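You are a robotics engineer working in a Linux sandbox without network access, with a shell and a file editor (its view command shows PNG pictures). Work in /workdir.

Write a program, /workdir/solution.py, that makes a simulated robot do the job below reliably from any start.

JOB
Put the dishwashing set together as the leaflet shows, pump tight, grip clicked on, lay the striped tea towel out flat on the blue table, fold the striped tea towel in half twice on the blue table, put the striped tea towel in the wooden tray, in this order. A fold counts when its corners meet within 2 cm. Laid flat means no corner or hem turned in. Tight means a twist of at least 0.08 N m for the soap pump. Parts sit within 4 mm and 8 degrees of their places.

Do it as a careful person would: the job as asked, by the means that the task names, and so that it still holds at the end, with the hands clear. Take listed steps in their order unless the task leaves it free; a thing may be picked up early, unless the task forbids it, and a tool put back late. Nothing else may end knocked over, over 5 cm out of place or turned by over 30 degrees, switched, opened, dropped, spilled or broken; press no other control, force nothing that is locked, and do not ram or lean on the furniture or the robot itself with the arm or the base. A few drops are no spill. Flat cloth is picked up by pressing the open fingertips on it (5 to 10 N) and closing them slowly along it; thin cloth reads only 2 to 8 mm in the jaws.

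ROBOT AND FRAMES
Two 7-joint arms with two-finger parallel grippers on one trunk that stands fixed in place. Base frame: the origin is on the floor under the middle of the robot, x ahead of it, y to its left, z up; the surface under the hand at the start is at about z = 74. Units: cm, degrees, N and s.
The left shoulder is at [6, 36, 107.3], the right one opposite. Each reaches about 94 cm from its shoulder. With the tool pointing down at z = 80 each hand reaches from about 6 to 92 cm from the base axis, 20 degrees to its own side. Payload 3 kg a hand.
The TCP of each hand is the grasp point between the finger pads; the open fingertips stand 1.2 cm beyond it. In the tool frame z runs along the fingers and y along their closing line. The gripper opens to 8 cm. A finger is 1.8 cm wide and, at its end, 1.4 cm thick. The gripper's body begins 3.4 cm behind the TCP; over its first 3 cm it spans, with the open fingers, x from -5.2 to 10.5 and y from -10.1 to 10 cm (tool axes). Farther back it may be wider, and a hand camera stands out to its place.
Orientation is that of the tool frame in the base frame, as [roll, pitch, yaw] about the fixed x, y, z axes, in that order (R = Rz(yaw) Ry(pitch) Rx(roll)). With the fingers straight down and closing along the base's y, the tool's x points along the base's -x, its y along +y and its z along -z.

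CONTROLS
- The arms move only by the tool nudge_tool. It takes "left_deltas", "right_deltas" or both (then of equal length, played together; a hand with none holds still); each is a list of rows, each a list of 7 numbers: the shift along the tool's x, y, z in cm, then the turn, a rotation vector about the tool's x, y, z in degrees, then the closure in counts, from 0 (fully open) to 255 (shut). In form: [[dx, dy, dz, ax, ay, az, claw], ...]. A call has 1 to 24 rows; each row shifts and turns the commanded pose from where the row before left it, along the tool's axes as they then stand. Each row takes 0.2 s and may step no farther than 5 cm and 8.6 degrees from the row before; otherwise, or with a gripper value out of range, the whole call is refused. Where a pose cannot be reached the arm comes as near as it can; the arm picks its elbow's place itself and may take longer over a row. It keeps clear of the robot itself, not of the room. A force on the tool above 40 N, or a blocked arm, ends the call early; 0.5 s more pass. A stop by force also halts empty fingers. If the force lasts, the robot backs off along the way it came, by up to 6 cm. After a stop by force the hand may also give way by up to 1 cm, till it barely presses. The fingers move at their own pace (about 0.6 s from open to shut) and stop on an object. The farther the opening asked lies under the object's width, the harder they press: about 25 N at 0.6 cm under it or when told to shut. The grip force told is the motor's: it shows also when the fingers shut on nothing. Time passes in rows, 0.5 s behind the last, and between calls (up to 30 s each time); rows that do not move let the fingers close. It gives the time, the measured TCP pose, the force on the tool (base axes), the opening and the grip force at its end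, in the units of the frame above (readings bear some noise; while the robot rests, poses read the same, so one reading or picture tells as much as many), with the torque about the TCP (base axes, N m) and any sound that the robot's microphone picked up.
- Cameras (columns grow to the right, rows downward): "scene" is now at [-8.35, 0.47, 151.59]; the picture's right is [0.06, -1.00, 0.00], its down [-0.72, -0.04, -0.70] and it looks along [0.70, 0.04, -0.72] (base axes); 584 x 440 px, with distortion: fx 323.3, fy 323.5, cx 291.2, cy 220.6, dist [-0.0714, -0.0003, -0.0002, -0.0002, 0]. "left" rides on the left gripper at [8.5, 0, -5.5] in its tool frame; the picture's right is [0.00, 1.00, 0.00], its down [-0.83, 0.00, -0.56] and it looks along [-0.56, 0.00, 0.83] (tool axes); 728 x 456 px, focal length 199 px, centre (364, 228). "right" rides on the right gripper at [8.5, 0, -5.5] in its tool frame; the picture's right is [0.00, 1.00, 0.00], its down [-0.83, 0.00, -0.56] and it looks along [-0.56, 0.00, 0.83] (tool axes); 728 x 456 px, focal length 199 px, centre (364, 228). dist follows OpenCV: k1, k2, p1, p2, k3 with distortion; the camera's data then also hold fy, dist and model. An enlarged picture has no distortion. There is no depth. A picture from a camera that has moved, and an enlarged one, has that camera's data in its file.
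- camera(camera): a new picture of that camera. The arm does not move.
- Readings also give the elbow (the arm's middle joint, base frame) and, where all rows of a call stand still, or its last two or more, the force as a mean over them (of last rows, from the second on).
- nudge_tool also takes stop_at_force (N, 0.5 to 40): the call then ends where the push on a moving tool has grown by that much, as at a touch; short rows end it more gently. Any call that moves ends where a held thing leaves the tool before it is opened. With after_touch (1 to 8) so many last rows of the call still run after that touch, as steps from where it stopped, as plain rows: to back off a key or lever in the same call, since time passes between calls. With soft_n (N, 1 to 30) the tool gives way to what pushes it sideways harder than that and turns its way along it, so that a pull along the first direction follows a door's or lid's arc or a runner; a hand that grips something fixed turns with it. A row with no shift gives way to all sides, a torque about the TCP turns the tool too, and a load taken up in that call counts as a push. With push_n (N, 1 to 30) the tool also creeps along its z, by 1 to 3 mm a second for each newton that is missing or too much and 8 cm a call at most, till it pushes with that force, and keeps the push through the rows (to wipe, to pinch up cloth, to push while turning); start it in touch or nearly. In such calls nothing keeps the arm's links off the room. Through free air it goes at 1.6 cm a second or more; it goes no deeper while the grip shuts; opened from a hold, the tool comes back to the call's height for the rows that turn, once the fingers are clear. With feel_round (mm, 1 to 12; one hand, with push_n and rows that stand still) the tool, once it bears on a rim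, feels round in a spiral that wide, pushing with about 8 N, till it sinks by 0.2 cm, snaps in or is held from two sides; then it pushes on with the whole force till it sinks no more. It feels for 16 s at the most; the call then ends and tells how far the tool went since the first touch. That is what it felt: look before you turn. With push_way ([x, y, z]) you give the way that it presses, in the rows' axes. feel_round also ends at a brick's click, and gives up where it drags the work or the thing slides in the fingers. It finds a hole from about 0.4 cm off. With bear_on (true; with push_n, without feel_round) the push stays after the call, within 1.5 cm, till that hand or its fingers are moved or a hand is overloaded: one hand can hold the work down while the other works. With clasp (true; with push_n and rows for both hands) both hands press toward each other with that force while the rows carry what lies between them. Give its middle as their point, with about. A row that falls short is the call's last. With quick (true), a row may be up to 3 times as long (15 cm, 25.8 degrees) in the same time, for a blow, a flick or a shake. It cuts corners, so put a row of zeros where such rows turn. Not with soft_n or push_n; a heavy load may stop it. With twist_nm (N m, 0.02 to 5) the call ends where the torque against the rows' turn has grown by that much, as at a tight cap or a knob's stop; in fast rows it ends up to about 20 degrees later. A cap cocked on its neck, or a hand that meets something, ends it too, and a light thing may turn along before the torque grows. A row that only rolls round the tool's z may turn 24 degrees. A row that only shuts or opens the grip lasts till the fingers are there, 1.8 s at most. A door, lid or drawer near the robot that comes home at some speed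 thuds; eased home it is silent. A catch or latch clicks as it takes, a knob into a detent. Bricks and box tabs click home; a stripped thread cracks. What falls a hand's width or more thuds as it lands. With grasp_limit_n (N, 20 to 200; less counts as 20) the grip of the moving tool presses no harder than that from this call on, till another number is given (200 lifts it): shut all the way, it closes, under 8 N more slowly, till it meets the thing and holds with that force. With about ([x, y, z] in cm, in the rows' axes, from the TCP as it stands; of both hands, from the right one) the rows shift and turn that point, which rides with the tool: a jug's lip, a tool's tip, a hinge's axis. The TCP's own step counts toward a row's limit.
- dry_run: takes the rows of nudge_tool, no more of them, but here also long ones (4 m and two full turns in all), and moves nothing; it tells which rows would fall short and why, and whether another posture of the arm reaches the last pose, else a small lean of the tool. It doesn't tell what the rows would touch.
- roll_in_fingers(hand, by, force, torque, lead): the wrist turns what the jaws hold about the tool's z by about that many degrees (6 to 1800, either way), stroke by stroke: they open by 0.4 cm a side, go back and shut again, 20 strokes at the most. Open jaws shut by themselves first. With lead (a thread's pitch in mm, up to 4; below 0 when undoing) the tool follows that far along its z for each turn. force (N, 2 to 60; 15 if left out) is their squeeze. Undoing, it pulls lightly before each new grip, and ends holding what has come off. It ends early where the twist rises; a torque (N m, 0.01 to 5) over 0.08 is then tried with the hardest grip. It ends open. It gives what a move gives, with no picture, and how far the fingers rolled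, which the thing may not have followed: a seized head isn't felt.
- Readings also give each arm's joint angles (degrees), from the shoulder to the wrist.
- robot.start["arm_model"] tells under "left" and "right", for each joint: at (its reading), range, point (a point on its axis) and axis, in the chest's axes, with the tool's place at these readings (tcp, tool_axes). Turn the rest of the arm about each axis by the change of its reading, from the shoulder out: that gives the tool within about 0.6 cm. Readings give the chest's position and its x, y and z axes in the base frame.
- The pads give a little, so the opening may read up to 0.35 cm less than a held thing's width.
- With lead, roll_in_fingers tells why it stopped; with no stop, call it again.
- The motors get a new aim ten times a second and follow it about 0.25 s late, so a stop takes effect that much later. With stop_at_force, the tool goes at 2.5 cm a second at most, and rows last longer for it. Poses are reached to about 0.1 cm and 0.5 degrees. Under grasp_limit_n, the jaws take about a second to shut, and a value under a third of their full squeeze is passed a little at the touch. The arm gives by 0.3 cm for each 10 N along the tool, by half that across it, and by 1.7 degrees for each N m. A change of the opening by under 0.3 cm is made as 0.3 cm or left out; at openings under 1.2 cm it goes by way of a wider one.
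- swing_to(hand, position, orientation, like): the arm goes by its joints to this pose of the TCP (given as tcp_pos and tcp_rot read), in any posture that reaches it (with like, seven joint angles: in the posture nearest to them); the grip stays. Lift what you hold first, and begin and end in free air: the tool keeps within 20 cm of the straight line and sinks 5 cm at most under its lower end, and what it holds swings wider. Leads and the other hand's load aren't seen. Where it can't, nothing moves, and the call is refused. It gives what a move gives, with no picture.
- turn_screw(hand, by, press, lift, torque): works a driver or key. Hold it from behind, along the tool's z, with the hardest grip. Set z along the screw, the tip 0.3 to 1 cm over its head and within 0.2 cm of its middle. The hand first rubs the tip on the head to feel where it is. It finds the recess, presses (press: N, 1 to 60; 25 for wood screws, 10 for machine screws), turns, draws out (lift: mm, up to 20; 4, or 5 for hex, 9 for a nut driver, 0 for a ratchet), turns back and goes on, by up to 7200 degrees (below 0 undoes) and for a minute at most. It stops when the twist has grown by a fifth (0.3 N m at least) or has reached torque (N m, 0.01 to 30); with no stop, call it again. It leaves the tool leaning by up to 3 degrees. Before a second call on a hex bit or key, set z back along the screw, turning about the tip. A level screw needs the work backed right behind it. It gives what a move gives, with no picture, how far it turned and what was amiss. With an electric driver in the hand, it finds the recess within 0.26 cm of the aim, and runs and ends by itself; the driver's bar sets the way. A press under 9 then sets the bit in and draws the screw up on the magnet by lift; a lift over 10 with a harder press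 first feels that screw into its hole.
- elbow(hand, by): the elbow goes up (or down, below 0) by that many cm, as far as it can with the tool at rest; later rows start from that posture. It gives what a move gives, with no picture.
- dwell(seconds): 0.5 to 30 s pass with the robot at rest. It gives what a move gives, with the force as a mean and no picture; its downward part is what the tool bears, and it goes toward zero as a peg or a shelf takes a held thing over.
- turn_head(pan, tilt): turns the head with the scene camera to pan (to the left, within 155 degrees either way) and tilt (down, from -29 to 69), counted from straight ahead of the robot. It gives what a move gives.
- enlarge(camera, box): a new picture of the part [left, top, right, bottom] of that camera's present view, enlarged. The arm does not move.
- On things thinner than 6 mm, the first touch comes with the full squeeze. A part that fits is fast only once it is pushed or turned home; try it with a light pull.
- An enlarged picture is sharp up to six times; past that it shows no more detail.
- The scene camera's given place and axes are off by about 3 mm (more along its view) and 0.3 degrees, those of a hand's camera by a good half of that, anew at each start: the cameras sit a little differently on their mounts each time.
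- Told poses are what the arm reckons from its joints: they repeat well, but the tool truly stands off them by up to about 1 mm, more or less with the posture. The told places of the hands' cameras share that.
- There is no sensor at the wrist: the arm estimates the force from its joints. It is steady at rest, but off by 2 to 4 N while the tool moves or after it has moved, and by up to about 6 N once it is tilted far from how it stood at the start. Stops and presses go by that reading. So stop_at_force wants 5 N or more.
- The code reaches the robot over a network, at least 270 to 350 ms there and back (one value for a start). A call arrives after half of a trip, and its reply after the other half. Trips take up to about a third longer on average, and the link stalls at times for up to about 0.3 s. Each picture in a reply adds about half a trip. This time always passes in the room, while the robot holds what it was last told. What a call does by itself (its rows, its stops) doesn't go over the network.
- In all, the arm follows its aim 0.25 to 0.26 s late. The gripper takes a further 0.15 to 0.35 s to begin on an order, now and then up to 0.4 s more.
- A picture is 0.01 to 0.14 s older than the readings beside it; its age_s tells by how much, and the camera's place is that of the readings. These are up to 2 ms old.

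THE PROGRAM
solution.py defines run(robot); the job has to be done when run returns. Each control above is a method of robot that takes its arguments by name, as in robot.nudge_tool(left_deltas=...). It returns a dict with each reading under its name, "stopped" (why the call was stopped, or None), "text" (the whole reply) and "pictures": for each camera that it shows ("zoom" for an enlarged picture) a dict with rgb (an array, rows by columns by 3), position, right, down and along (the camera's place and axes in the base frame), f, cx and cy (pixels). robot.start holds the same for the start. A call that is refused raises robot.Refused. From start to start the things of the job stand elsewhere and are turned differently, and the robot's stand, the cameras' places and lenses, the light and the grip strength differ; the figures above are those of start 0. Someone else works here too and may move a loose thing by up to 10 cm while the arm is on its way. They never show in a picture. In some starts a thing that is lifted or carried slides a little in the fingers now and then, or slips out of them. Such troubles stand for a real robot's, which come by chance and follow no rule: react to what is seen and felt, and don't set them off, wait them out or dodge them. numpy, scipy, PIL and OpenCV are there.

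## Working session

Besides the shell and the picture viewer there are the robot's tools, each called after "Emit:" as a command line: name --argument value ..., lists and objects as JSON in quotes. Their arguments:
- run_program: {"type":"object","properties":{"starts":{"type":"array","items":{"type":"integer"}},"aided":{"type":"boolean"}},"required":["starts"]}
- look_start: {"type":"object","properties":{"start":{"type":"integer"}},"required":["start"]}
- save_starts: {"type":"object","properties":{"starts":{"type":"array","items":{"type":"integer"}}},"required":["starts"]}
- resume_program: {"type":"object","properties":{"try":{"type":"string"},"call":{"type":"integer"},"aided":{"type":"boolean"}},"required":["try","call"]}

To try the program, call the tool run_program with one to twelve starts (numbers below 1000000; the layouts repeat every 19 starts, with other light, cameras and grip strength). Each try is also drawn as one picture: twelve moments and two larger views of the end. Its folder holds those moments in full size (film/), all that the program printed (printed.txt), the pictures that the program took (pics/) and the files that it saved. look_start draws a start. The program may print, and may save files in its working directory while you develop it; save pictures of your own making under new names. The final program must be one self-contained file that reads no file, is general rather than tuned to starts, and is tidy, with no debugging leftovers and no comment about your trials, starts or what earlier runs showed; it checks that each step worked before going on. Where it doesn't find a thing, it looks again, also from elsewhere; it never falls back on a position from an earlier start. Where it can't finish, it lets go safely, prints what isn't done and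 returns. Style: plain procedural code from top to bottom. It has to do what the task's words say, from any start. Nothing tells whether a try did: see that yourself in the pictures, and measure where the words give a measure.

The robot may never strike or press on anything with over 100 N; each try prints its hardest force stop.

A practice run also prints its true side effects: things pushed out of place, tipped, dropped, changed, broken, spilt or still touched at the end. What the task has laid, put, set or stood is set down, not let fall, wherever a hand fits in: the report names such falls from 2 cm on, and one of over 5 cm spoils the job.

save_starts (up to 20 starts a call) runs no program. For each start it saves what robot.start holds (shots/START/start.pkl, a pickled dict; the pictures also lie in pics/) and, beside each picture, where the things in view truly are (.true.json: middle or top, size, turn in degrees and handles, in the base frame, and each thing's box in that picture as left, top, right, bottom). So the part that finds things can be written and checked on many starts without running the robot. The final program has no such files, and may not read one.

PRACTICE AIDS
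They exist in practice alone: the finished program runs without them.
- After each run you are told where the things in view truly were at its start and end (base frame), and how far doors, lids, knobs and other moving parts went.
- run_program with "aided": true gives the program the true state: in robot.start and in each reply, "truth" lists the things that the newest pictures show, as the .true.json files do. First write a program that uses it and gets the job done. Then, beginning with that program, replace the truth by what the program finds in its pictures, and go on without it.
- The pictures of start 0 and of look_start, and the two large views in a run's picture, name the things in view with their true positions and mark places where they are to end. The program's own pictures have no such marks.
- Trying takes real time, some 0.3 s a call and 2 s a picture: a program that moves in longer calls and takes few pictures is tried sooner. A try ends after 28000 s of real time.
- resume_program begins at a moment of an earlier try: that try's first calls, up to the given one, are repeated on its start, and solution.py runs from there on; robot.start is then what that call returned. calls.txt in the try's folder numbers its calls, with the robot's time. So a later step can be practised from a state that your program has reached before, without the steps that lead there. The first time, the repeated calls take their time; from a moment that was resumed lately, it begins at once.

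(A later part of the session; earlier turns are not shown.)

```bash
cd /workdir && cat dev/aid.py dev/towel.py dev/full.py; cat tl.py; cat lg.sh; cat ch.sh
```

```text
NAMES={'stoneware organizer':'organizer','drain insert':'insert','amber soap bottle':'bottle','brush cup':'cup','dish soap cake':'cake','pot brush head':'brush head','pot brush grip':'brush grip','pump stand':'stand'}
def tr(name): return [t for t in state['reading']['truth'] if t['name']==name]
def brief(t): return (t['centre'],t['yaw'],t['tilt'])
def show(tag,h='left'):
    r=state['reading']; n=pose_numbers(h,tool(h))
    print(tag,'t',r['t'],np.round(n,2).tolist(),'F',r[h+'_contact_force'],'T',r[h+'_ft_torque'],'w',r[h+'_grip_width'],r[h+'_gripper_force'],r['stopped'] or '',[l for l in r['text'].split('\n') if 'sound' in l or 'heard' in l or 'felt' in l] or '')
def joints(h='left'): return state['reading'][h+'_joint angles']
def zoom_box(c,P,rad,W,H):
    u,v=project(c,P); z=(np.array(P)-c['position'])@c['along']
    hh=min(max(c['f']*rad/z,H/12),H/2); hw=hh*W/H
    u=np.clip(u,hw,W-hw); v=np.clip(v,hh,H-hh)
    return [int(b) for b in (u-hw,v-hh,u+hw,v+hh)]
def zoom_hand(h,P,rad):
    T=tool(h); R=T[:3,:3]
    c=dict(position=apply(T,[8.5,0,-5.5]),right=R@[0,1,0],down=R@[-.827,0,-.562],along=R@[-.562,0,.827],f=198.9,cx=364,cy=228)
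    return state['robot'].enlarge(camera=h,box=zoom_box(c,P,rad,728,456))['pictures']['zoom']
def zoom_scene(P,rad):
    c={k:np.array(v) for k,v in state['scene'].items() if k in('position','right','down','along','f','cx','cy')}
    return state['robot'].enlarge(camera='scene',box=zoom_box(c,P,rad,584,440))['pictures']['zoom']
def aided_world():
    W=world['things']; W.clear(); pads=[]
    for t in state['reading']['truth']:
        if t['name'] in NAMES: W[NAMES[t['name']]]=shift(*t['centre'][:2],t['foot_top_z'][0])@turn(z=t['yaw'])
        if t['name']=='scouring pad': pads.append(shift(*t['centre'][:2],t['foot_top_z'][0])@turn(z=t['yaw']))
        if t['name']=='leaflet':
            F=shift(*t['centre'][:2],74)@turn(z=t['yaw'])
            world['fixed']=apply(F,[[a,-9.65+s*.4,s] for a in np.arange(-21,21.1,1.) for s in np.arange(0,26.6,1.)])
        if t['name']=='striped tea towel':
            c=np.array(t['corners'])[:,:2]; m=c.mean(0)
            world['towel']=np.array([[*(m+(a+(b-a)*s-m)*k),74+h] for a,b in zip(c,np.roll(c,1,0)) for s in np.linspace(0,1,12) for k,h in ((1,1),(1,3),(.7,5),(.3,7))])
    if len(pads)==2: W['pink pad'],W['blue pad']=pads
    for t in tr('soap pump'): state['pump']=t
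def begin(robot):
    state['robot']=robot; state['reading']=robot.start
    if 'scene' in robot.start.get('pictures',{}): state['scene']=robot.start['pictures']['scene']
    for h in ('left','right'):
        state['claw'][h]=claw_for(opening(h)) if robot.start[h+'_gripper_force']<5 else 255
TRUE={v:k for k,v in NAMES.items()}; TRUE.update({'pink pad':'scouring pad','blue pad':'scouring pad','pump':'soap pump','tray':'wooden tray'})
VERB={'find':0,'recheck':0,'plan':0,'grip':0,'above':0}
def truth_of(name,frame):
    c=middle_of(name,frame); T=[t for t in state['reading'].get('truth',[]) if t['name']==TRUE.get(name) and 'centre' in t]
    return (min(T,key=lambda t:np.linalg.norm(c-t['centre'])),c) if T else (None,c)
def err(name,frame):
    if frame is None: return 'none'
    t,c=truth_of(name,frame)
    if t is None: return '@'+fmt(c)
    e=c-t['centre']; s='e'+fmt(e@tool('left')[:3,:3])
    if name in('organizer','insert','pink pad','blue pad'): s+=' y%.1f'%wrap(heading(frame[:,0])-t['yaw'],360 if name=='organizer' else 180)
    if t['tilt']>1 : s+=' tilt%d/%d'%(t['tilt'],np.degrees(np.arccos(np.clip(frame[2,2],-1,1))))
    return s
def fmt(a,n=2): return '['+' '.join('%.*f'%(n,x) for x in np.ravel(a))+']'
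LOG=open('log.txt','w')
def say(*a):
    LOG.write('%6.1f '%state['reading']['t']+' '.join(str(x) for x in a)+'\n'); LOG.flush()
def sounds():
    r=state['reading']; return {k:v for k,v in r.items() if 'sound' in k or 'heard' in k or 'felt' in k or 'feel' in k} or ''
def note(kind,*a):
    r=state['reading']
    if kind in('find','recheck','target'): say(kind,a[0],'%.2f'%a[1],err(a[0],a[2]))
    elif kind=='way':
        if a[0]<0.3 or a[1]: say(kind,'%.1f'%a[0],a[1])
    elif kind=='calibrate': say(kind,fmt(a[0][2:]),fmt(a[1],3))
    elif kind=='plan': say(kind,a[0],'%.2f'%a[1],*[fmt(pose_numbers('left',p),0) for p in a[2:]])
    elif kind=='verify': say(kind,a[0],'%.2f'%a[1],err(a[0],a[2]),'off',fmt(a[3]),'lean %.2f %.0f'%a[4:])
    elif kind=='grip': say(kind,a[0],opening('left'),r['left_gripper_force'],'q',fmt(joints(),0))
    elif kind=='held':
        name,kept,score,d=a; H=tool('left'); say(kind,name,'w',opening('left'),'kin',err(name,H@state['held']),'%.2f %.2f slide %.2f'%(kept,score,d))
    elif kind in('above','lowered','seated','feel'):
        t,_=truth_of(a[0],world['things'][a[0]] if kind=='seated' else tool('left')@state['held']); o=tr('stoneware organizer'); rel=''
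        if t and o: rel=fmt(apply(inverse(shift(*o[0]['centre'][:2],74)@turn(z=o[0]['yaw'])),t['centre']))+' yaw %d tilt %d'%(t['yaw']-o[0]['yaw'],t['tilt'])
        say(kind,a[0],*['%.2f'%x for x in a[1:]],rel,'F',r['left_contact_force'],(r['stopped'] or '')[:50])
    else: say(kind,*a)
_command=command
def command(name,**k):
    r=_command(name,**k)
    extra=[l for l in r.get('text','').split('\n') if any(w in l for w in('sound','heard','click','thud','crack','left the','short'))]
    if extra or (r.get('stopped') and 'stop_at_force' not in k): say('   !',name,(r.get('stopped') or '')[:130],[e[:150] for e in extra if not e.startswith('stopped')])
    return r
import time
def tow():
    t=tr('striped tea towel')
    return (' '.join(fmt(c,1) for c in t[0]['own_corners'])+' open %s top %s D %.2f'%(t[0]['lies_open'],t[0]['top_z'],max(np.linalg.norm(np.subtract(a,b)) for a in t[0]['own_corners'] for b in t[0]['own_corners']))) if t else ''
NCH=[0]
def drawchart(view,ch,tips,half=(22,34),s=8):
    P=cloth_points(ch); c=(P.min(0)+P.max(0))/2
    G=floor_grid((c[0]-half[0],c[0]+half[0]),(c[1]-half[1],c[1]+half[1]),1/s)[::-1,::-1][:2*half[0]*s,:2*half[1]*s]+[0,0,.2]
    im=sample(view['rgb'][:,:,::-1].copy(),project(view,G),cv2.BORDER_CONSTANT)
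    px=lambda p:(int((c[1]-p[1]+half[1])*s),int((c[0]-p[0]+half[0])*s))
    for p in rim_points(ch)[::2]: cv2.circle(im,px(p),0,(255,0,0),-1)
    for t in tips:
        if t.score<.25: cv2.circle(im,px(t.place),3,(120,0,120),-1); continue
        col=(0,0,255) if t.score>CORNER_LIKE else (120,0,120)
        cv2.line(im,px(t.place),px(t.place+4*t.long),col,2); cv2.line(im,px(t.place),px(t.place+2*t.short),col,1)
        cv2.putText(im,'%d%s'%(100*t.score,'WY'[t.yellow]),px(t.place),0,.55,(0,0,0),2,cv2.LINE_AA)
    for t in tr('striped tea towel'):
        for k,q in enumerate(t['own_corners']): cv2.putText(im,str(k),(px(q)[0]-5,px(q)[1]+5),0,.55,(0,255,0),2)
    cv2.putText(im,'#%d t%d'%(NCH[0],state['reading']['t']),(3,16),0,.55,(255,255,255),1)
    cv2.imwrite('chart%02d.jpg'%NCH[0],im); NCH[0]+=1
_note=note
def note(kind,*a):
    if kind=='chart':
        say('chart #%d'%NCH[0],'area %.2f'%(a[1].cloth.sum()*CELL**2/LENGTH/WIDTH),tow()); drawchart(*a[:3])
    elif kind=='pressed': say(kind,*['%s z%.2f F%.1f'%(h[0],tool(h)[2,3],state['reading'][h+'_contact_force'][2]) for h in a])
    elif kind=='pinch': say(kind,*[opening(h) for h in a],tow())
    elif kind=='layers': say(kind,*a,tow())
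    elif kind=='ridge':
        say(kind,a[0],opening('left'),opening('right'),'z%.2f'%tool('left')[2,3],tow()); v=look('left',apply(tool('left'),[1.5,0,0.3]),5)
        cv2.imwrite('snap%03d.jpg'%NS[0],cv2.resize(v['rgb'][:,:,::-1],(480,300),interpolation=cv2.INTER_AREA)); NS[0]+=1
    elif kind=='span': say(kind,'%.1f'%a[0],state['reading']['left_contact_force'],state['reading']['right_contact_force'],tow())
    else: _note(kind,*a)
def true_world(T):
    t=[t.get('centre') or t['top'] for t in T if t['name'] in('tray','wooden tray')][0]; W=world['things']; W.clear()
    world['table']=(t[0]-20.1,t[0]+39.9),(t[1]-23,t[1]+97); W['tray']=shift(t[0],t[1],74); world['tray rim']=t[1]+11
    for t in T:
        if t['name']=='leaflet': W['leaflet']=shift(*t['centre'][:2],74)@turn(z=t['yaw']+90)@shift(x=-9.65)
        if t['name']=='pump stand': W['stand']=shift(*t['centre'][:2],74)@turn(z=t['yaw'])
def fresh_lenses():
    P={c:state['robot'].camera(camera=c) for c in('scene','left','right')}
    state['reading']=dict(state['reading'],pictures={c:P[c]['pictures'][c] for c in P}); learn_lenses()
    return [t for c in P for t in P[c]['truth']]
def clear_table():
    """dev only: throws the parts off to the left"""
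    play({hand: between(hand, tool(hand), PARKED[hand], count=24) for hand in PARKED})
    T=state['robot'].camera(camera='scene')['truth']; true_world(T); ty=world['things']['tray'][1,3]; f=world['table'][0][0]
    L=[t for t in T if t['name'] in TRUE.values() and t['name'] not in('wooden tray','pump stand') and (t['centre'][1]-ty<68 or 'organ' in t['name'])]
    for t in sorted(L,key=lambda t:-t['centre'][2]):
        c=np.array(t['centre']); yaw=t['yaw']; z=max(2*c[2]-74-1.8,75.5)
        if 'organ' in t['name']: c[:2]+=2.1*turn(z=yaw)[:2,0]; yaw+=90; z=76.6
        if 'pad' in t['name']: z=78
        if 'pump' in t['name']: z=76
        yaw=wrap(yaw+45,180)-45
        state['claw']['left']=claw_for(4 if 'organ' in t['name'] else 7.5)
        move('left',reaching('left',np.r_[c[:2],96],yaw),reaching('left',np.r_[c[:2],z],yaw)); set_fingers('left',0)
        move('left',reaching('left',np.r_[c[:2],96],yaw),reaching('left',np.array([max(f-8,22),ty+112,96]),-20)); set_fingers('left',8)
def clear_parts():
    """dev only: throws the loose parts off to the left and pretends they are seated"""
    ty=world['things']['tray'][1,3]; f=world['table'][0][0]
    park('left'); T=state['robot'].camera(camera='scene')['truth']
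    for n in SEATS:
        t=truth_of(n,world['things'][n])[0] if 0 else None
    L=[t for t in T if t['name'] in TRUE.values() and t['name'] not in('wooden tray','pump stand','stoneware organizer') and t['centre'][1]-ty<70]
    for t in sorted(L,key=lambda t:-t['centre'][2]):
        c=np.array(t['centre']); yaw=t['yaw']; z=max(2*c[2]-74-1.8,75.5)
        if 'pad' in t['name']: z=78
        if 'pump' in t['name']: z=76
        yaw=wrap(yaw+45,180)-45
        state['claw']['left']=claw_for(7.5)
        try:
            move('left',reaching('left',np.r_[c[:2],96],yaw),reaching('left',np.r_[c[:2],z],yaw)); set_fingers('left',0)
            move('left',reaching('left',np.r_[c[:2],96],yaw),reaching('left',np.array([max(f-8,22),ty+112,96]),-20)); set_fingers('left',8)
        except Setback as e: say('clear',e)
    for n in SEATS: world['things'][n]=seat_of(n)
NS=[0]
def snap(tag=''):
    c=np.mean([tool(h)[:3,3] for h in holding],axis=0) if holding else spot(17,22)
    c[2]=74+(c[2]-74)*.45
    v=look('scene',c,26 if len(holding)!=1 else 22); im=cv2.resize(v['rgb'][:,:,::-1],(400,300),interpolation=cv2.INTER_AREA)
    cv2.putText(im,'s%d t%d %s'%(NS[0],state['reading']['t'],tag),(3,16),0,.55,(0,0,255),2); cv2.imwrite('snap%03d.jpg'%NS[0],im); NS[0]+=1
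_carry=carry_cloth
import sys
def carry_cloth(goals,step=4.0,**o):
    if state['reading']['t']>LIMIT[0]: raise TimeoutError
    _carry(goals,step,**o); who=sys._getframe(1).f_code.co_name
    miss=[np.linalg.norm(tool(h)[:3,3]-g[:3,3]) for h,g in goals.items()]
    if max(miss)>1 and not o: say('  miss',who,fmt(miss,1))
    if who in SNAP and step<=2.0 or (who=="lay_down" and "lay_down" in SNAP and step==2.5): snap(who); say("  at",*[fmt(tool(h)[:3,3],1) for h in goals],tow(),'q',*[fmt(joints(h)[:3],0) for h in goals])
_release=release
def release(*h,**k):
    _release(*h,**k); say('released',h,k,tow())
LIMIT=[1e9]
SNAP=[]
_see=see_towel
def see_towel(*a,**k):
    if state['reading']['t']>LIMIT[0]: raise TimeoutError
    return _see(*a,**k)
import pickle, traceback
T0=time.time(); CAP=[72*60]
_note2=note
def note(kind,*a):
    if kind=='chart':
        t=tr('striped tea towel')
        pickle.dump(dict(origin=a[1].origin,cloth=np.packbits(a[1].cloth),yellow=np.packbits(a[1].yellow),shape=a[1].cloth.shape,truth=t,tray=world['things']['tray']),open('chart%02d.pkl'%NCH[0],'wb'))
        say('REAL %.0f min'%((time.time()-T0)/60))
    if kind=='seated': say('REAL %.0f min'%((time.time()-T0)/60))
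    _note2(kind,*a)
_command2=command
def command(name,**k):
    if time.time()-T0>CAP[0]: raise TimeoutError
    return _command2(name,**k)
def traced(name):
    f=globals()[name]
    def g(*a,**k):
        say('>>',name); return f(*a,**k)
    globals()[name]=g
for n in ('fold_across','fold_along','put_in_tray','open_out','spread','see_tray','assemble','do_towel'): traced(n)
NSC=[0]
def scene_shot(tag,centre):
    v=look('scene',centre,21 if tag!='fold_across' else 30)
    pickle.dump(dict(view={k:v[k] for k in('position','right','down','along','f','cx','cy','rgb','table_blueness')},tag=tag,truth=tr('striped tea towel'),chart=NCH[0]-1,table=world['table'],tray=world['things']['tray']),open('scene%02d.pkl'%NSC[0],'wb')); NSC[0]+=1
def with_shot(name):
    f=globals()[name]
    def g(a):
        for h in OTHER: stand_back(h)
        scene_shot(name,np.r_[(a if name=='fold_across' else cloth_points(a)).mean(0),74])
        if name=='put_in_tray':
            c=oblong(a); c=c[np.argmin(c[:,0]-c[:,1])]
            try:
                p=leaning('left',pointing_down([c[0]+1,c[1]-1,78.6],-45,-20)); travel('left',p); v=look('left',np.r_[c+[.7,-.7],74.4],4.5)
                pickle.dump(dict(view={k:v[k] for k in('position','right','down','along','f','cx','cy','rgb','table_blueness')},truth=tr('striped tea towel')),open('close%02d.pkl'%NSC[0],'wb'))
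                move('left',raised(tool('left'),10))
            except Setback as e: say('close',e)
        return f(a)
    globals()[name]=g
for n in ('fold_across','fold_along','put_in_tray'): with_shot(n)
_covers=covers_table
def covers_table():
    r=_covers(); say('  cover',r,tow()); return r
_run=run
def run(robot):
    global HOVER
    t=[t for t in robot.start['truth'] if t['name']=='wooden tray']
    if t and (round(t[0]['centre'][0]-20),round(t[0]['centre'][1])) in HIGH: HOVER=0.7
    state['reading']=robot.start; say('HOVER',HOVER)
    try: _run(robot)
    except TimeoutError: say('TIMEOUT')
    except Exception: say('ERR',traceback.format_exc()[-1500:])
    say('END REAL %.0f min'%((time.time()-T0)/60))
HIGH={(35,-37),(25,-37),(40,-27),(30,-37)}
import sys,re,glob
for s in sys.argv[2:]:
    o=[]
    L=open(f'runs/{sys.argv[1]}_start{s}/log.txt').read().split('>> do_towel')[1].split('\n')
    for l in L[1:]:
        w=l.split()
        if len(w)<2: continue
        k=w[1]
        if k=='chart': o.append(f"{w[2]}({w[4]})")
        elif k=='>>' and w[2] not in('see_tray','spread'): o.append({'open_out':'O','fold_across':'F1','fold_along':'F2','put_in_tray':'TRAY'}[w[2]]+('@%d'%float(w[0]) if w[2]!='open_out' else ''))
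        elif k=='tip': o.append('t'+w[-1][-2:].replace('00','99'))
        elif k=='pinch': o.append('p'+'/'.join(x for x in w[2:4] if x[0]!='['))
        elif k=='span': o.append('S'+w[2])
        elif k=='covers': o.append('COV'+w[2])
        elif k=='ridge' and w[2]=='2': o.append('R'+w[3])
        elif k=='SETBACK': o.append('!!'+' '.join(w[3:8]))
        elif k=='!' and '40 N' in l: o.append('40N')
        elif k=='released' and '(4.5' in l: o.append('D='+w[-1])
    print(s,' '.join(o).replace('0.','.'))
#!/bin/bash
# lg.sh run pattern [starts]
r=$1; p=$2; shift 2
for d in runs/${r}_start*; do s=${d##*start}; if [ $# -gt 0 ] && [[ ! " $* " =~ " $s " ]]; then continue; fi; echo "== $s"; grep -E "$p" $d/log.txt | sed 's/-0\.00/0/g; s/0\.00\b/0/g; s/  */ /g' | cut -c1-${W:-170}; done
#!/bin/bash
# ch.sh RUN START [first last] [cols scale]: sheet of chart pictures
rm -f v.png; python - "$@" <<'P'
import sys,glob; from tools import *
a=sys.argv[1:]; F=[f for s in a[1].split(',') for f in sorted(glob.glob(f'runs/{a[0]}_start{s}/chart*.jpg'))[int(a[2]) if len(a)>2 else 0:int(a[3]) if len(a)>3 else 99]]
sheet(F,'v.png',int(a[4]) if len(a)>4 else 4,float(a[5]) if len(a)>5 else .65)
P
```

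```bash
cd /workdir && cat src/a_geom.py src/d_motion.py src/f_atowel.py src/f_look.py
```

```text
import re
import time
from collections import namedtuple

import cv2
import numpy as np
from scipy import ndimage
from scipy.spatial import cKDTree
from scipy.spatial.transform import Rotation

TABLE = 74.0
RANDOM = np.random.default_rng(0)


# ---------------------------------------------------------------- frames (4 x 4, cm and degrees)

def shift(x=0.0, y=0.0, z=0.0):
    frame = np.eye(4)
    frame[:3, 3] = x, y, z
    return frame


def turn(x=0.0, y=0.0, z=0.0):
    """The frame turned by a rotation vector."""
    frame = np.eye(4)
    frame[:3, :3] = Rotation.from_rotvec([x, y, z], degrees=True).as_matrix()
    return frame


def inverse(frame):
    return np.linalg.inv(frame)


def apply(frame, points):
    return np.asarray(points, float) @ frame[:3, :3].T + frame[:3, 3]


def unit(vectors):
    return vectors / (np.linalg.norm(vectors, axis=-1, keepdims=True) + 1e-9)


def wrap(angle, period=360.0):
    return (angle + period / 2) % period - period / 2


def heading(vector):
    return np.degrees(np.arctan2(vector[1], vector[0]))


def rotation_vector(frame):
    return Rotation.from_matrix(frame[:3, :3]).as_rotvec(degrees=True)


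def pointing_down(position, yaw=0.0, tilt=0.0, side=0.0):
    """A tool pose. At yaw 0 the camera is on the robot's side; a tilt above 0 raises the camera."""
    return shift(*position) @ turn(z=yaw) @ turn(y=180) @ turn(y=tilt) @ turn(x=side)


# ---------------------------------------------------------------- shapes

RING_ANGLES = np.radians(np.concatenate([90 * k + np.linspace(0, 90, 9) for k in range(4)]))
RING_CORNERS = np.repeat([[1, 1], [-1, 1], [-1, -1], [1, -1]], 9, axis=0)


def ring(z, half_x, half_y, radius):
    """The points round a level rectangle with rounded corners."""
    flat = RING_CORNERS * [half_x - radius, half_y - radius] + radius * np.c_[np.cos(RING_ANGLES), np.sin(RING_ANGLES)]
    return np.c_[flat, np.full(len(flat), z)]


def solid(sections, place=np.eye(4)):
    """A body through cross-sections of rising z, each (z, radius) or (z, half x, half y, corner radius)."""
    sections = np.array([(z, *size) if len(size) == 3 else (z, *size * 3) for z, *size in sections], float)
    capped = [(sections[0, 0], 0, 0, 0), *sections, (sections[-1, 0], 0, 0, 0)]
    rings = np.array([ring(*section) for section in capped])
    angles = RING_ANGLES + wrap(np.roll(RING_ANGLES, -1) - RING_ANGLES, 2 * np.pi) / 2
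    outward = np.c_[np.cos(angles), np.sin(angles), 0 * angles]
    middles = (rings + np.roll(rings, -1, 1)) / 2
    rise = np.diff(middles, axis=0)
    normals = unit(outward * rise[..., 2:] - [0, 0, 1] * (rise * outward).sum(-1, keepdims=True))
    return dict(sections=sections, inward=inverse(place), rings=apply(place, rings),
                normals=normals @ place[:3, :3].T, middles=apply(place, (middles[1:] + middles[:-1]) / 2))


def box(x, y, z, radius=0.02):
    half = (x[1] - x[0]) / 2, (y[1] - y[0]) / 2, radius
    return solid([(z[0], *half), (z[1], *half)], shift(np.mean(x), np.mean(y)))


def distance(solids, points):
    """About how far the points lie outside the solids (below 0: inside)."""
    nearest = np.full(points.shape[:-1], np.inf)
    for body in solids:
        x, y, z = np.moveaxis(apply(body["inward"], points), -1, 0)
        heights = body["sections"][:, 0]
        half_x, half_y, radius = (np.interp(z, heights, body["sections"][:, k]) for k in (1, 2, 3))
        dx, dy = np.abs(x) - half_x + radius, np.abs(y) - half_y + radius
        flat = np.hypot(np.maximum(dx, 0), np.maximum(dy, 0)) + np.minimum(np.maximum(dx, dy), 0) - radius
        dz = np.maximum(heights[0] - z, z - heights[-1])
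        outside = np.hypot(np.maximum(flat, 0), np.maximum(dz, 0))
        nearest = np.minimum(nearest, outside + np.minimum(np.maximum(flat, dz), 0))
    return nearest


def along_segments(starts, ends, spacing):
    """Evenly spaced points on line segments, and the segments' directions there."""
    lengths = np.linalg.norm(ends - starts, axis=1)
    total = np.cumsum(lengths)
    marks = np.arange(spacing / 2, total[-1], spacing)
    index = np.searchsorted(total, marks)
    ways = unit(ends - starts)[index]
    return ends[index] - ways * (total[index] - marks)[:, None], ways


def surface(solids, spacing):
    """Points all over the solids."""
    points = []
    for body in solids:
        for lower, upper in zip(body["rings"], body["rings"][1:]):
            for share in np.linspace(0, 1, int(np.linalg.norm(upper - lower, axis=1).max() / spacing) + 2):
                loop = lower + share * (upper - lower)
                points += [loop[::9], along_segments(loop, np.roll(loop, -1, 0), spacing)[0]]
    points = np.concatenate(points)
    return points[np.unique(np.round(points / spacing * 1.5), axis=0, return_index=True)[1]]


def model(solids, lines=(), spacing=0.5):
    """A thing's shape, from its foot up. Lines are rims that show on its faces."""
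    return dict(solids=solids, lines=list(lines), points=surface(solids, spacing))


# ---------------------------------------------------------------- moving the arms

SHOULDERS = {"left": np.array([6.0, 36.0]), "right": np.array([6.0, -36.0])}
SHOULDER_HEIGHT = 107.3
EASY_YAW = {"left": -45.0, "right": 45.0}
state = {"robot": None, "reading": None, "claw": {"left": 0, "right": 0}, "heard": "", "hold": None}


class Setback(Exception):
    """A step did not work as it should."""


def command(name, **arguments):
    try:
        reply = getattr(state["robot"], name)(**arguments)
    except state["robot"].Refused as refusal:
        raise Setback(f"a move was refused: {refusal}") from None
    if "left_tcp_pos" in reply:
        state["reading"] = reply
        state["heard"] += "".join(line for line in reply["text"].splitlines() if line.startswith("heard"))
    return reply


def tool(hand):
    frame = shift(*state["reading"][hand + "_tcp_pos"])
    frame[:3, :3] = Rotation.from_euler("xyz", state["reading"][hand + "_tcp_rot"], degrees=True).as_matrix()
    return frame


def opening(hand):
    return state["reading"][hand + "_grip_width"]


def raised(frame, height):
    return shift(z=height) @ frame


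def wrist_turn(hand, frame):
    """How far the pose's yaw lies from the middle of the wrist's range."""
    return wrap(heading(frame[:3, 1]) - 90 - heading(frame[:2, 3] - SHOULDERS[hand]) - EASY_YAW[hand])


def arm_stretch(hand, frame):
    """How far the wrist is from the shoulder at this pose. The arm manages about 21 to 71 cm."""
    x, y, z = apply(inverse(frame), [*SHOULDERS[hand], SHOULDER_HEIGHT])
    return np.hypot(np.hypot(x, y) - 8.8, z + 20.7)


def pose_numbers(hand, frame):
    """The position, yaw, tilt and side tilt of a pose, with the yaw counted within the wrist's range."""
    yaw, tilt, side = Rotation.from_matrix((frame @ turn(y=180))[:3, :3]).as_euler("ZYX", degrees=True)
    middle = heading(frame[:2, 3] - SHOULDERS[hand]) + EASY_YAW[hand]
    return np.r_[frame[:3, 3], middle + wrap(yaw - middle), tilt, -side]


def between(hand, start, goal, step=4.5, count=None):
    """Evenly spaced poses after start, up to goal."""
    first, last = pose_numbers(hand, start), pose_numbers(hand, goal)
    change = last - first
    count = count or int(max(np.linalg.norm(change[:3]) / step, np.abs(change[3:]).sum() / 8)) + 1
    return [pointing_down(numbers[:3], *numbers[3:]) for numbers in np.linspace(first, last, count + 1)[1:]]


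def through(hand, goals, step=4.5):
    """Poses from the present one through all the goals."""
    stops = [tool(hand), *goals]
    return [pose for start, goal in zip(stops, stops[1:]) for pose in between(hand, start, goal, step)]


def rows_for(hand, poses):
    steps = [inverse(start) @ goal for start, goal in zip([tool(hand), *poses], poses)]
    return [[*map(float, step[:3, 3]), *map(float, rotation_vector(step)), state["claw"][hand]] for step in steps]


def play(paths, **options):
    """Sends each hand along its poses. Gives why it stopped early, or None."""
    for first in range(0, len(next(iter(paths.values()))), 24):
        rows = {hand + "_deltas": rows_for(hand, poses[first:first + 24]) for hand, poses in paths.items()}
        for row, *_ in rows.values():
            row[:6] = (row[:6] / np.max([1, np.linalg.norm(row[:3]) / 4.9, np.linalg.norm(row[3:6]) / 8.5])).tolist()
        stopped = command("nudge_tool", **rows, **options)["stopped"]
        if stopped:
            return stopped
    return None


def move(hand, *goals, step=4.5, **options):
    return play({hand: through(hand, goals, step)}, **options)


def claw_for(width):
    return int(round(np.clip(255 * (1 - width / 8), 0, 255)))


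def set_fingers(hand, width, **options):
    state["claw"][hand] = claw_for(width)
    command("nudge_tool", **{hand + "_deltas": [[0, 0, 0, 0, 0, 0, state["claw"][hand]]]}, **options)
    return opening(hand)


def trial_shortfall(stops):
    """By how much the hands would miss their way if they went through the stops together."""
    paths = {hand: [tool(hand)] for hand in stops[0]}
    for goals in stops:
        for hand, goal in goals.items():
            paths[hand] += between(hand, paths[hand][-1], goal, count=24 // len(stops))
    reply = state["robot"].dry_run(**{hand + "_deltas": rows_for(hand, poses[1:]) for hand, poses in paths.items()})["text"]
    note("trial", reply.replace("\n", " | ")[:300])
    return sum(map(float, re.findall(r"short by ([\d.]+) cm", reply)))


def towel_heap(view):
    """Points over the crumpled towel, for the hands to keep clear of."""
    grid = floor_grid(*world["table"], 1.0)
    yellow = sample(likeness(view, "yellow"), project(view, grid + [0, 0, 2]), cv2.BORDER_CONSTANT) > 0.5
    labels, count = ndimage.label(ndimage.binary_dilation(yellow, iterations=2))
    heap = labels == 1 + np.bincount(labels[yellow], minlength=count + 2)[1:].argmax()
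    depth = ndimage.distance_transform_edt(heap)[heap]
    return np.concatenate([grid[heap] + np.outer(share * np.minimum(depth * 1.5, 7), [0, 0, 1]) for share in (0.5, 1)])


# ---------------------------------------------------------------- looking

PARTS = ["stand", "pink pad", "blue pad", "bottle", "cake", "brush head", "brush grip", "insert", "cup", "pump"]
PARKED = {"left": pointing_down([30, 62, 112]), "right": pointing_down([30, -58, 112])}
UNTWISTED = [-45, -40, 0, 148, 0, 72, -45]
FOUND, CONFIRMED = 0.3, 0.21
HAND_SHOWS_FROM_ROW = 386
lenses = {}


def learn_lenses():
    """Notes each camera's lens, and how it sits on its carrier."""
    for camera, picture in state["reading"]["pictures"].items():
        frame = shift(*picture["position"])
        frame[:3, :3] = np.transpose([picture["right"], picture["down"], picture["along"]])
        lenses[camera] = dict(mount=frame if camera == "scene" else inverse(tool(camera)) @ frame, error=np.zeros(3),
                              f=picture["f"], cx=picture["cx"], cy=picture["cy"], size=picture["rgb"].shape[1::-1])


def look(camera, centre=None, radius=None):
    """An enlarged view of a ball round the centre; without one, of all that the camera sees."""
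    lens = lenses[camera]
    carrier = np.eye(4) if camera == "scene" else tool(camera)
    size = np.array(lens["size"])
    room = size if camera == "scene" else size * [1, HAND_SHOWS_FROM_ROW / size[1]]
    middle, half = room / 2, size / 2 * room[1] / size[1]
    if centre is not None:
        x, y, depth = apply(inverse(carrier @ lens["mount"]), centre)
        depth = max(depth, 2.0)
        half = size / size[1] * np.clip(lens["f"] * radius * np.linalg.norm([x, y, depth]) / depth ** 2, size[1] / 12, half[1])
        middle = np.clip([lens["cx"] + lens["f"] * x / depth, lens["cy"] + lens["f"] * y / depth], half, room - half)
    picture = state["robot"].enlarge(camera=camera, box=[int(edge) for edge in np.r_[middle - half, middle + half]])
    blockers = [] if camera == "scene" else [(hand_model(opening(camera)), carrier)]
    view = as_view(picture["pictures"]["zoom"], blockers, lens.get("table_blueness"))
    lens.setdefault("table_blueness", view["table_blueness"])
    view.update(axes=carrier[:3, :3], position=view["position"] + carrier[:3, :3] @ lens["error"])
    return view


def middle_of(name, frame=None):
    points = MODELS[name]["points"]
    return apply(world["things"][name] if frame is None else frame, (points.min(0) + points.max(0)) / 2)


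def radius_of(name):
    return np.linalg.norm(np.ptp(MODELS[name]["points"], axis=0)) / 2


def bodies(*but):
    return [(MODELS[name], frame) for name, frame in world["things"].items() if name not in but]


def set_place(name, frame):
    """Notes a thing's place. What sits in the organizer goes with it."""
    for part in world["seated"] if name == "organizer" else []:
        world["things"][part] = frame @ inverse(world["things"][name]) @ world["things"][part]
    world["things"][name] = frame


def overhead(hand, x, y, height=30.0):
    """A pose from which the hand's camera looks straight down on the place, or as nearly as the arm reaches."""
    offset = np.array([x + 7, y]) - SHOULDERS[hand]
    reached = unit(offset) * min(np.linalg.norm(offset), 70)
    return pointing_down([*SHOULDERS[hand] + reached, TABLE + height], tilt=17 - heading([height + 8, (offset - reached)[0]]))


def look_down(hand, x, y, height=30.0, load=(), but=()):
    travel(hand, overhead(hand, x, y, height), load, but)
    return look(hand, [x, y, TABLE], 0.72 * (height + 8))


def find(views, name, area, rests=None, least=FOUND):
    """Searches the area for the thing and notes where it is. Gives whether it was found."""
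    (front, back), (right, left) = world["table"]
    area = np.clip(area[0], front + 1, back), np.clip(area[1], right, left - 1)
    matches = [search(views, name, rests or RESTS[name], area, bodies(name))]
    if name == "pump" and "stand" in world["things"]:
        hanging = world["things"]["stand"] @ shift(z=8.5)
        matches += [judge(views, name, hanging @ turn(z=yaw), table_ways(FULL_TURN), bodies(name)) for yaw in FULL_TURN]
    score, frame = max(matches, key=lambda match: match[0])
    note("find", name, score, frame)
    found = score > least and middle_of(name, frame)[0] > front
    if found:
        set_place(name, frame)
    return found


def around(point, reach):
    return (point[0] - reach, point[0] + reach), (point[1] - reach, point[1] + reach)


def look_for(name, load=(), but=()):
    """Finds a thing that is not where it was, and may have fallen over: first round there, then all over the table."""
    (front, _), (_, left) = world["table"]
    places = [(front + depth, left - width) for width in (15, 40, 65) for depth in (12, 30)]
    if name in world["things"]:
        x, y, _ = middle_of(name)
        places = [(x, y), (x + 5, y - 8), (x - 3, y + 8)] + sorted(places, key=lambda place: np.hypot(place[0] - x, place[1] - y))
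    rests = RESTS[name] + [(FALLEN_OVER[name], FULL_TURN)] if name in FALLEN_OVER else None
    for place in places:
        if find([look_down("left", *place, 26, load, but)], name, around(place, 20), rests):
            return
    raise Setback(f"the {name} was not found")


def calibrate():
    """Sees the organizer from several sides, which tells where it is and how far the left camera sits off its mount."""
    equations, seen, views = [np.c_[np.zeros((3, 2)), np.eye(3) / 20]], [np.zeros(3)], []
    for yaw, offset in ((-75, 2), (0, -6), (0, 3), (75, 2)):
        centre = middle_of("organizer")
        travel("left", pointing_down(centre + [0, 0, 16], yaw) @ shift(x=offset))
        views.append(look("left", centre, 12.5))
        sight = unit(centre - views[-1]["position"])
        ways = table_ways(range(0, 360, 6)) + [[*0.5 * sight, 0, 0, 0]]
        score, frame = max((judge(views[-1:], "organizer", world["things"]["organizer"], ways, bodies("organizer"),
                                  (spread, 0.6, 0.3, 0.1)) for spread in (1.0, 1.5, 2.0)), key=lambda match: match[0])
        if score < FOUND:
            return False
        weights = np.eye(3) - 0.6 * np.outer(sight, sight)
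        equations.append(weights @ np.c_[np.eye(3)[:, :2], -views[-1]["axes"]])
        seen.append(weights @ (apply(frame, [0, 0, 3]) - [0, 0, TABLE + 3]))
    solution, misfit = np.linalg.lstsq(np.concatenate(equations), np.concatenate(seen), rcond=None)[:2]
    note("calibrate", solution, misfit)
    if misfit[0] > 0.05:
        return False
    lenses["left"]["error"] += solution[2:]
    for view in views:
        view["position"] += view["axes"] @ solution[2:]
    frame[:3, 3] = *solution[:2], TABLE
    world["things"]["organizer"] = fit(views, MODELS["organizer"], frame, ways[:3], bodies("organizer"), (0.3, 0.1))[0]
    world["things"]["leaflet"] = fit(views, MODELS["leaflet"], world["things"]["leaflet"], ways[:3], bodies("leaflet"), (2, 1, 0.3))[0]
    return True


def survey():
    """Finds the table and everything on it."""
    learn_lenses()
    play({hand: between(hand, tool(hand), PARKED[hand], count=24) for hand in PARKED})
    scene = look("scene")
    world["table"] = (front, back), (right, left) = table_area(scene)
    world["things"]["leaflet"] = find_leaflet(scene, world["table"])
    find([scene], "tray", world["table"])
    world["tray rim"] = world["things"]["tray"][1, 3] + 11
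    views = [look_down("left", front + 19, left - width) for width in (22, 58)]
    world["towel"] = towel_heap(views[1])
    area = (front, front + 44), (left - 88, left)
    found = find(views, "organizer", area)
    for attempt in range(4):
        if attempt or not found:
            look_for("organizer")
        if calibrate():
            break
    else:
        raise Setback("the organizer could not be measured")
    for view in views:
        view["position"] += view["axes"] @ lenses["left"]["error"]
    for name in [name for name in PARTS if not find(views, name, area)]:
        look_for(name)
```

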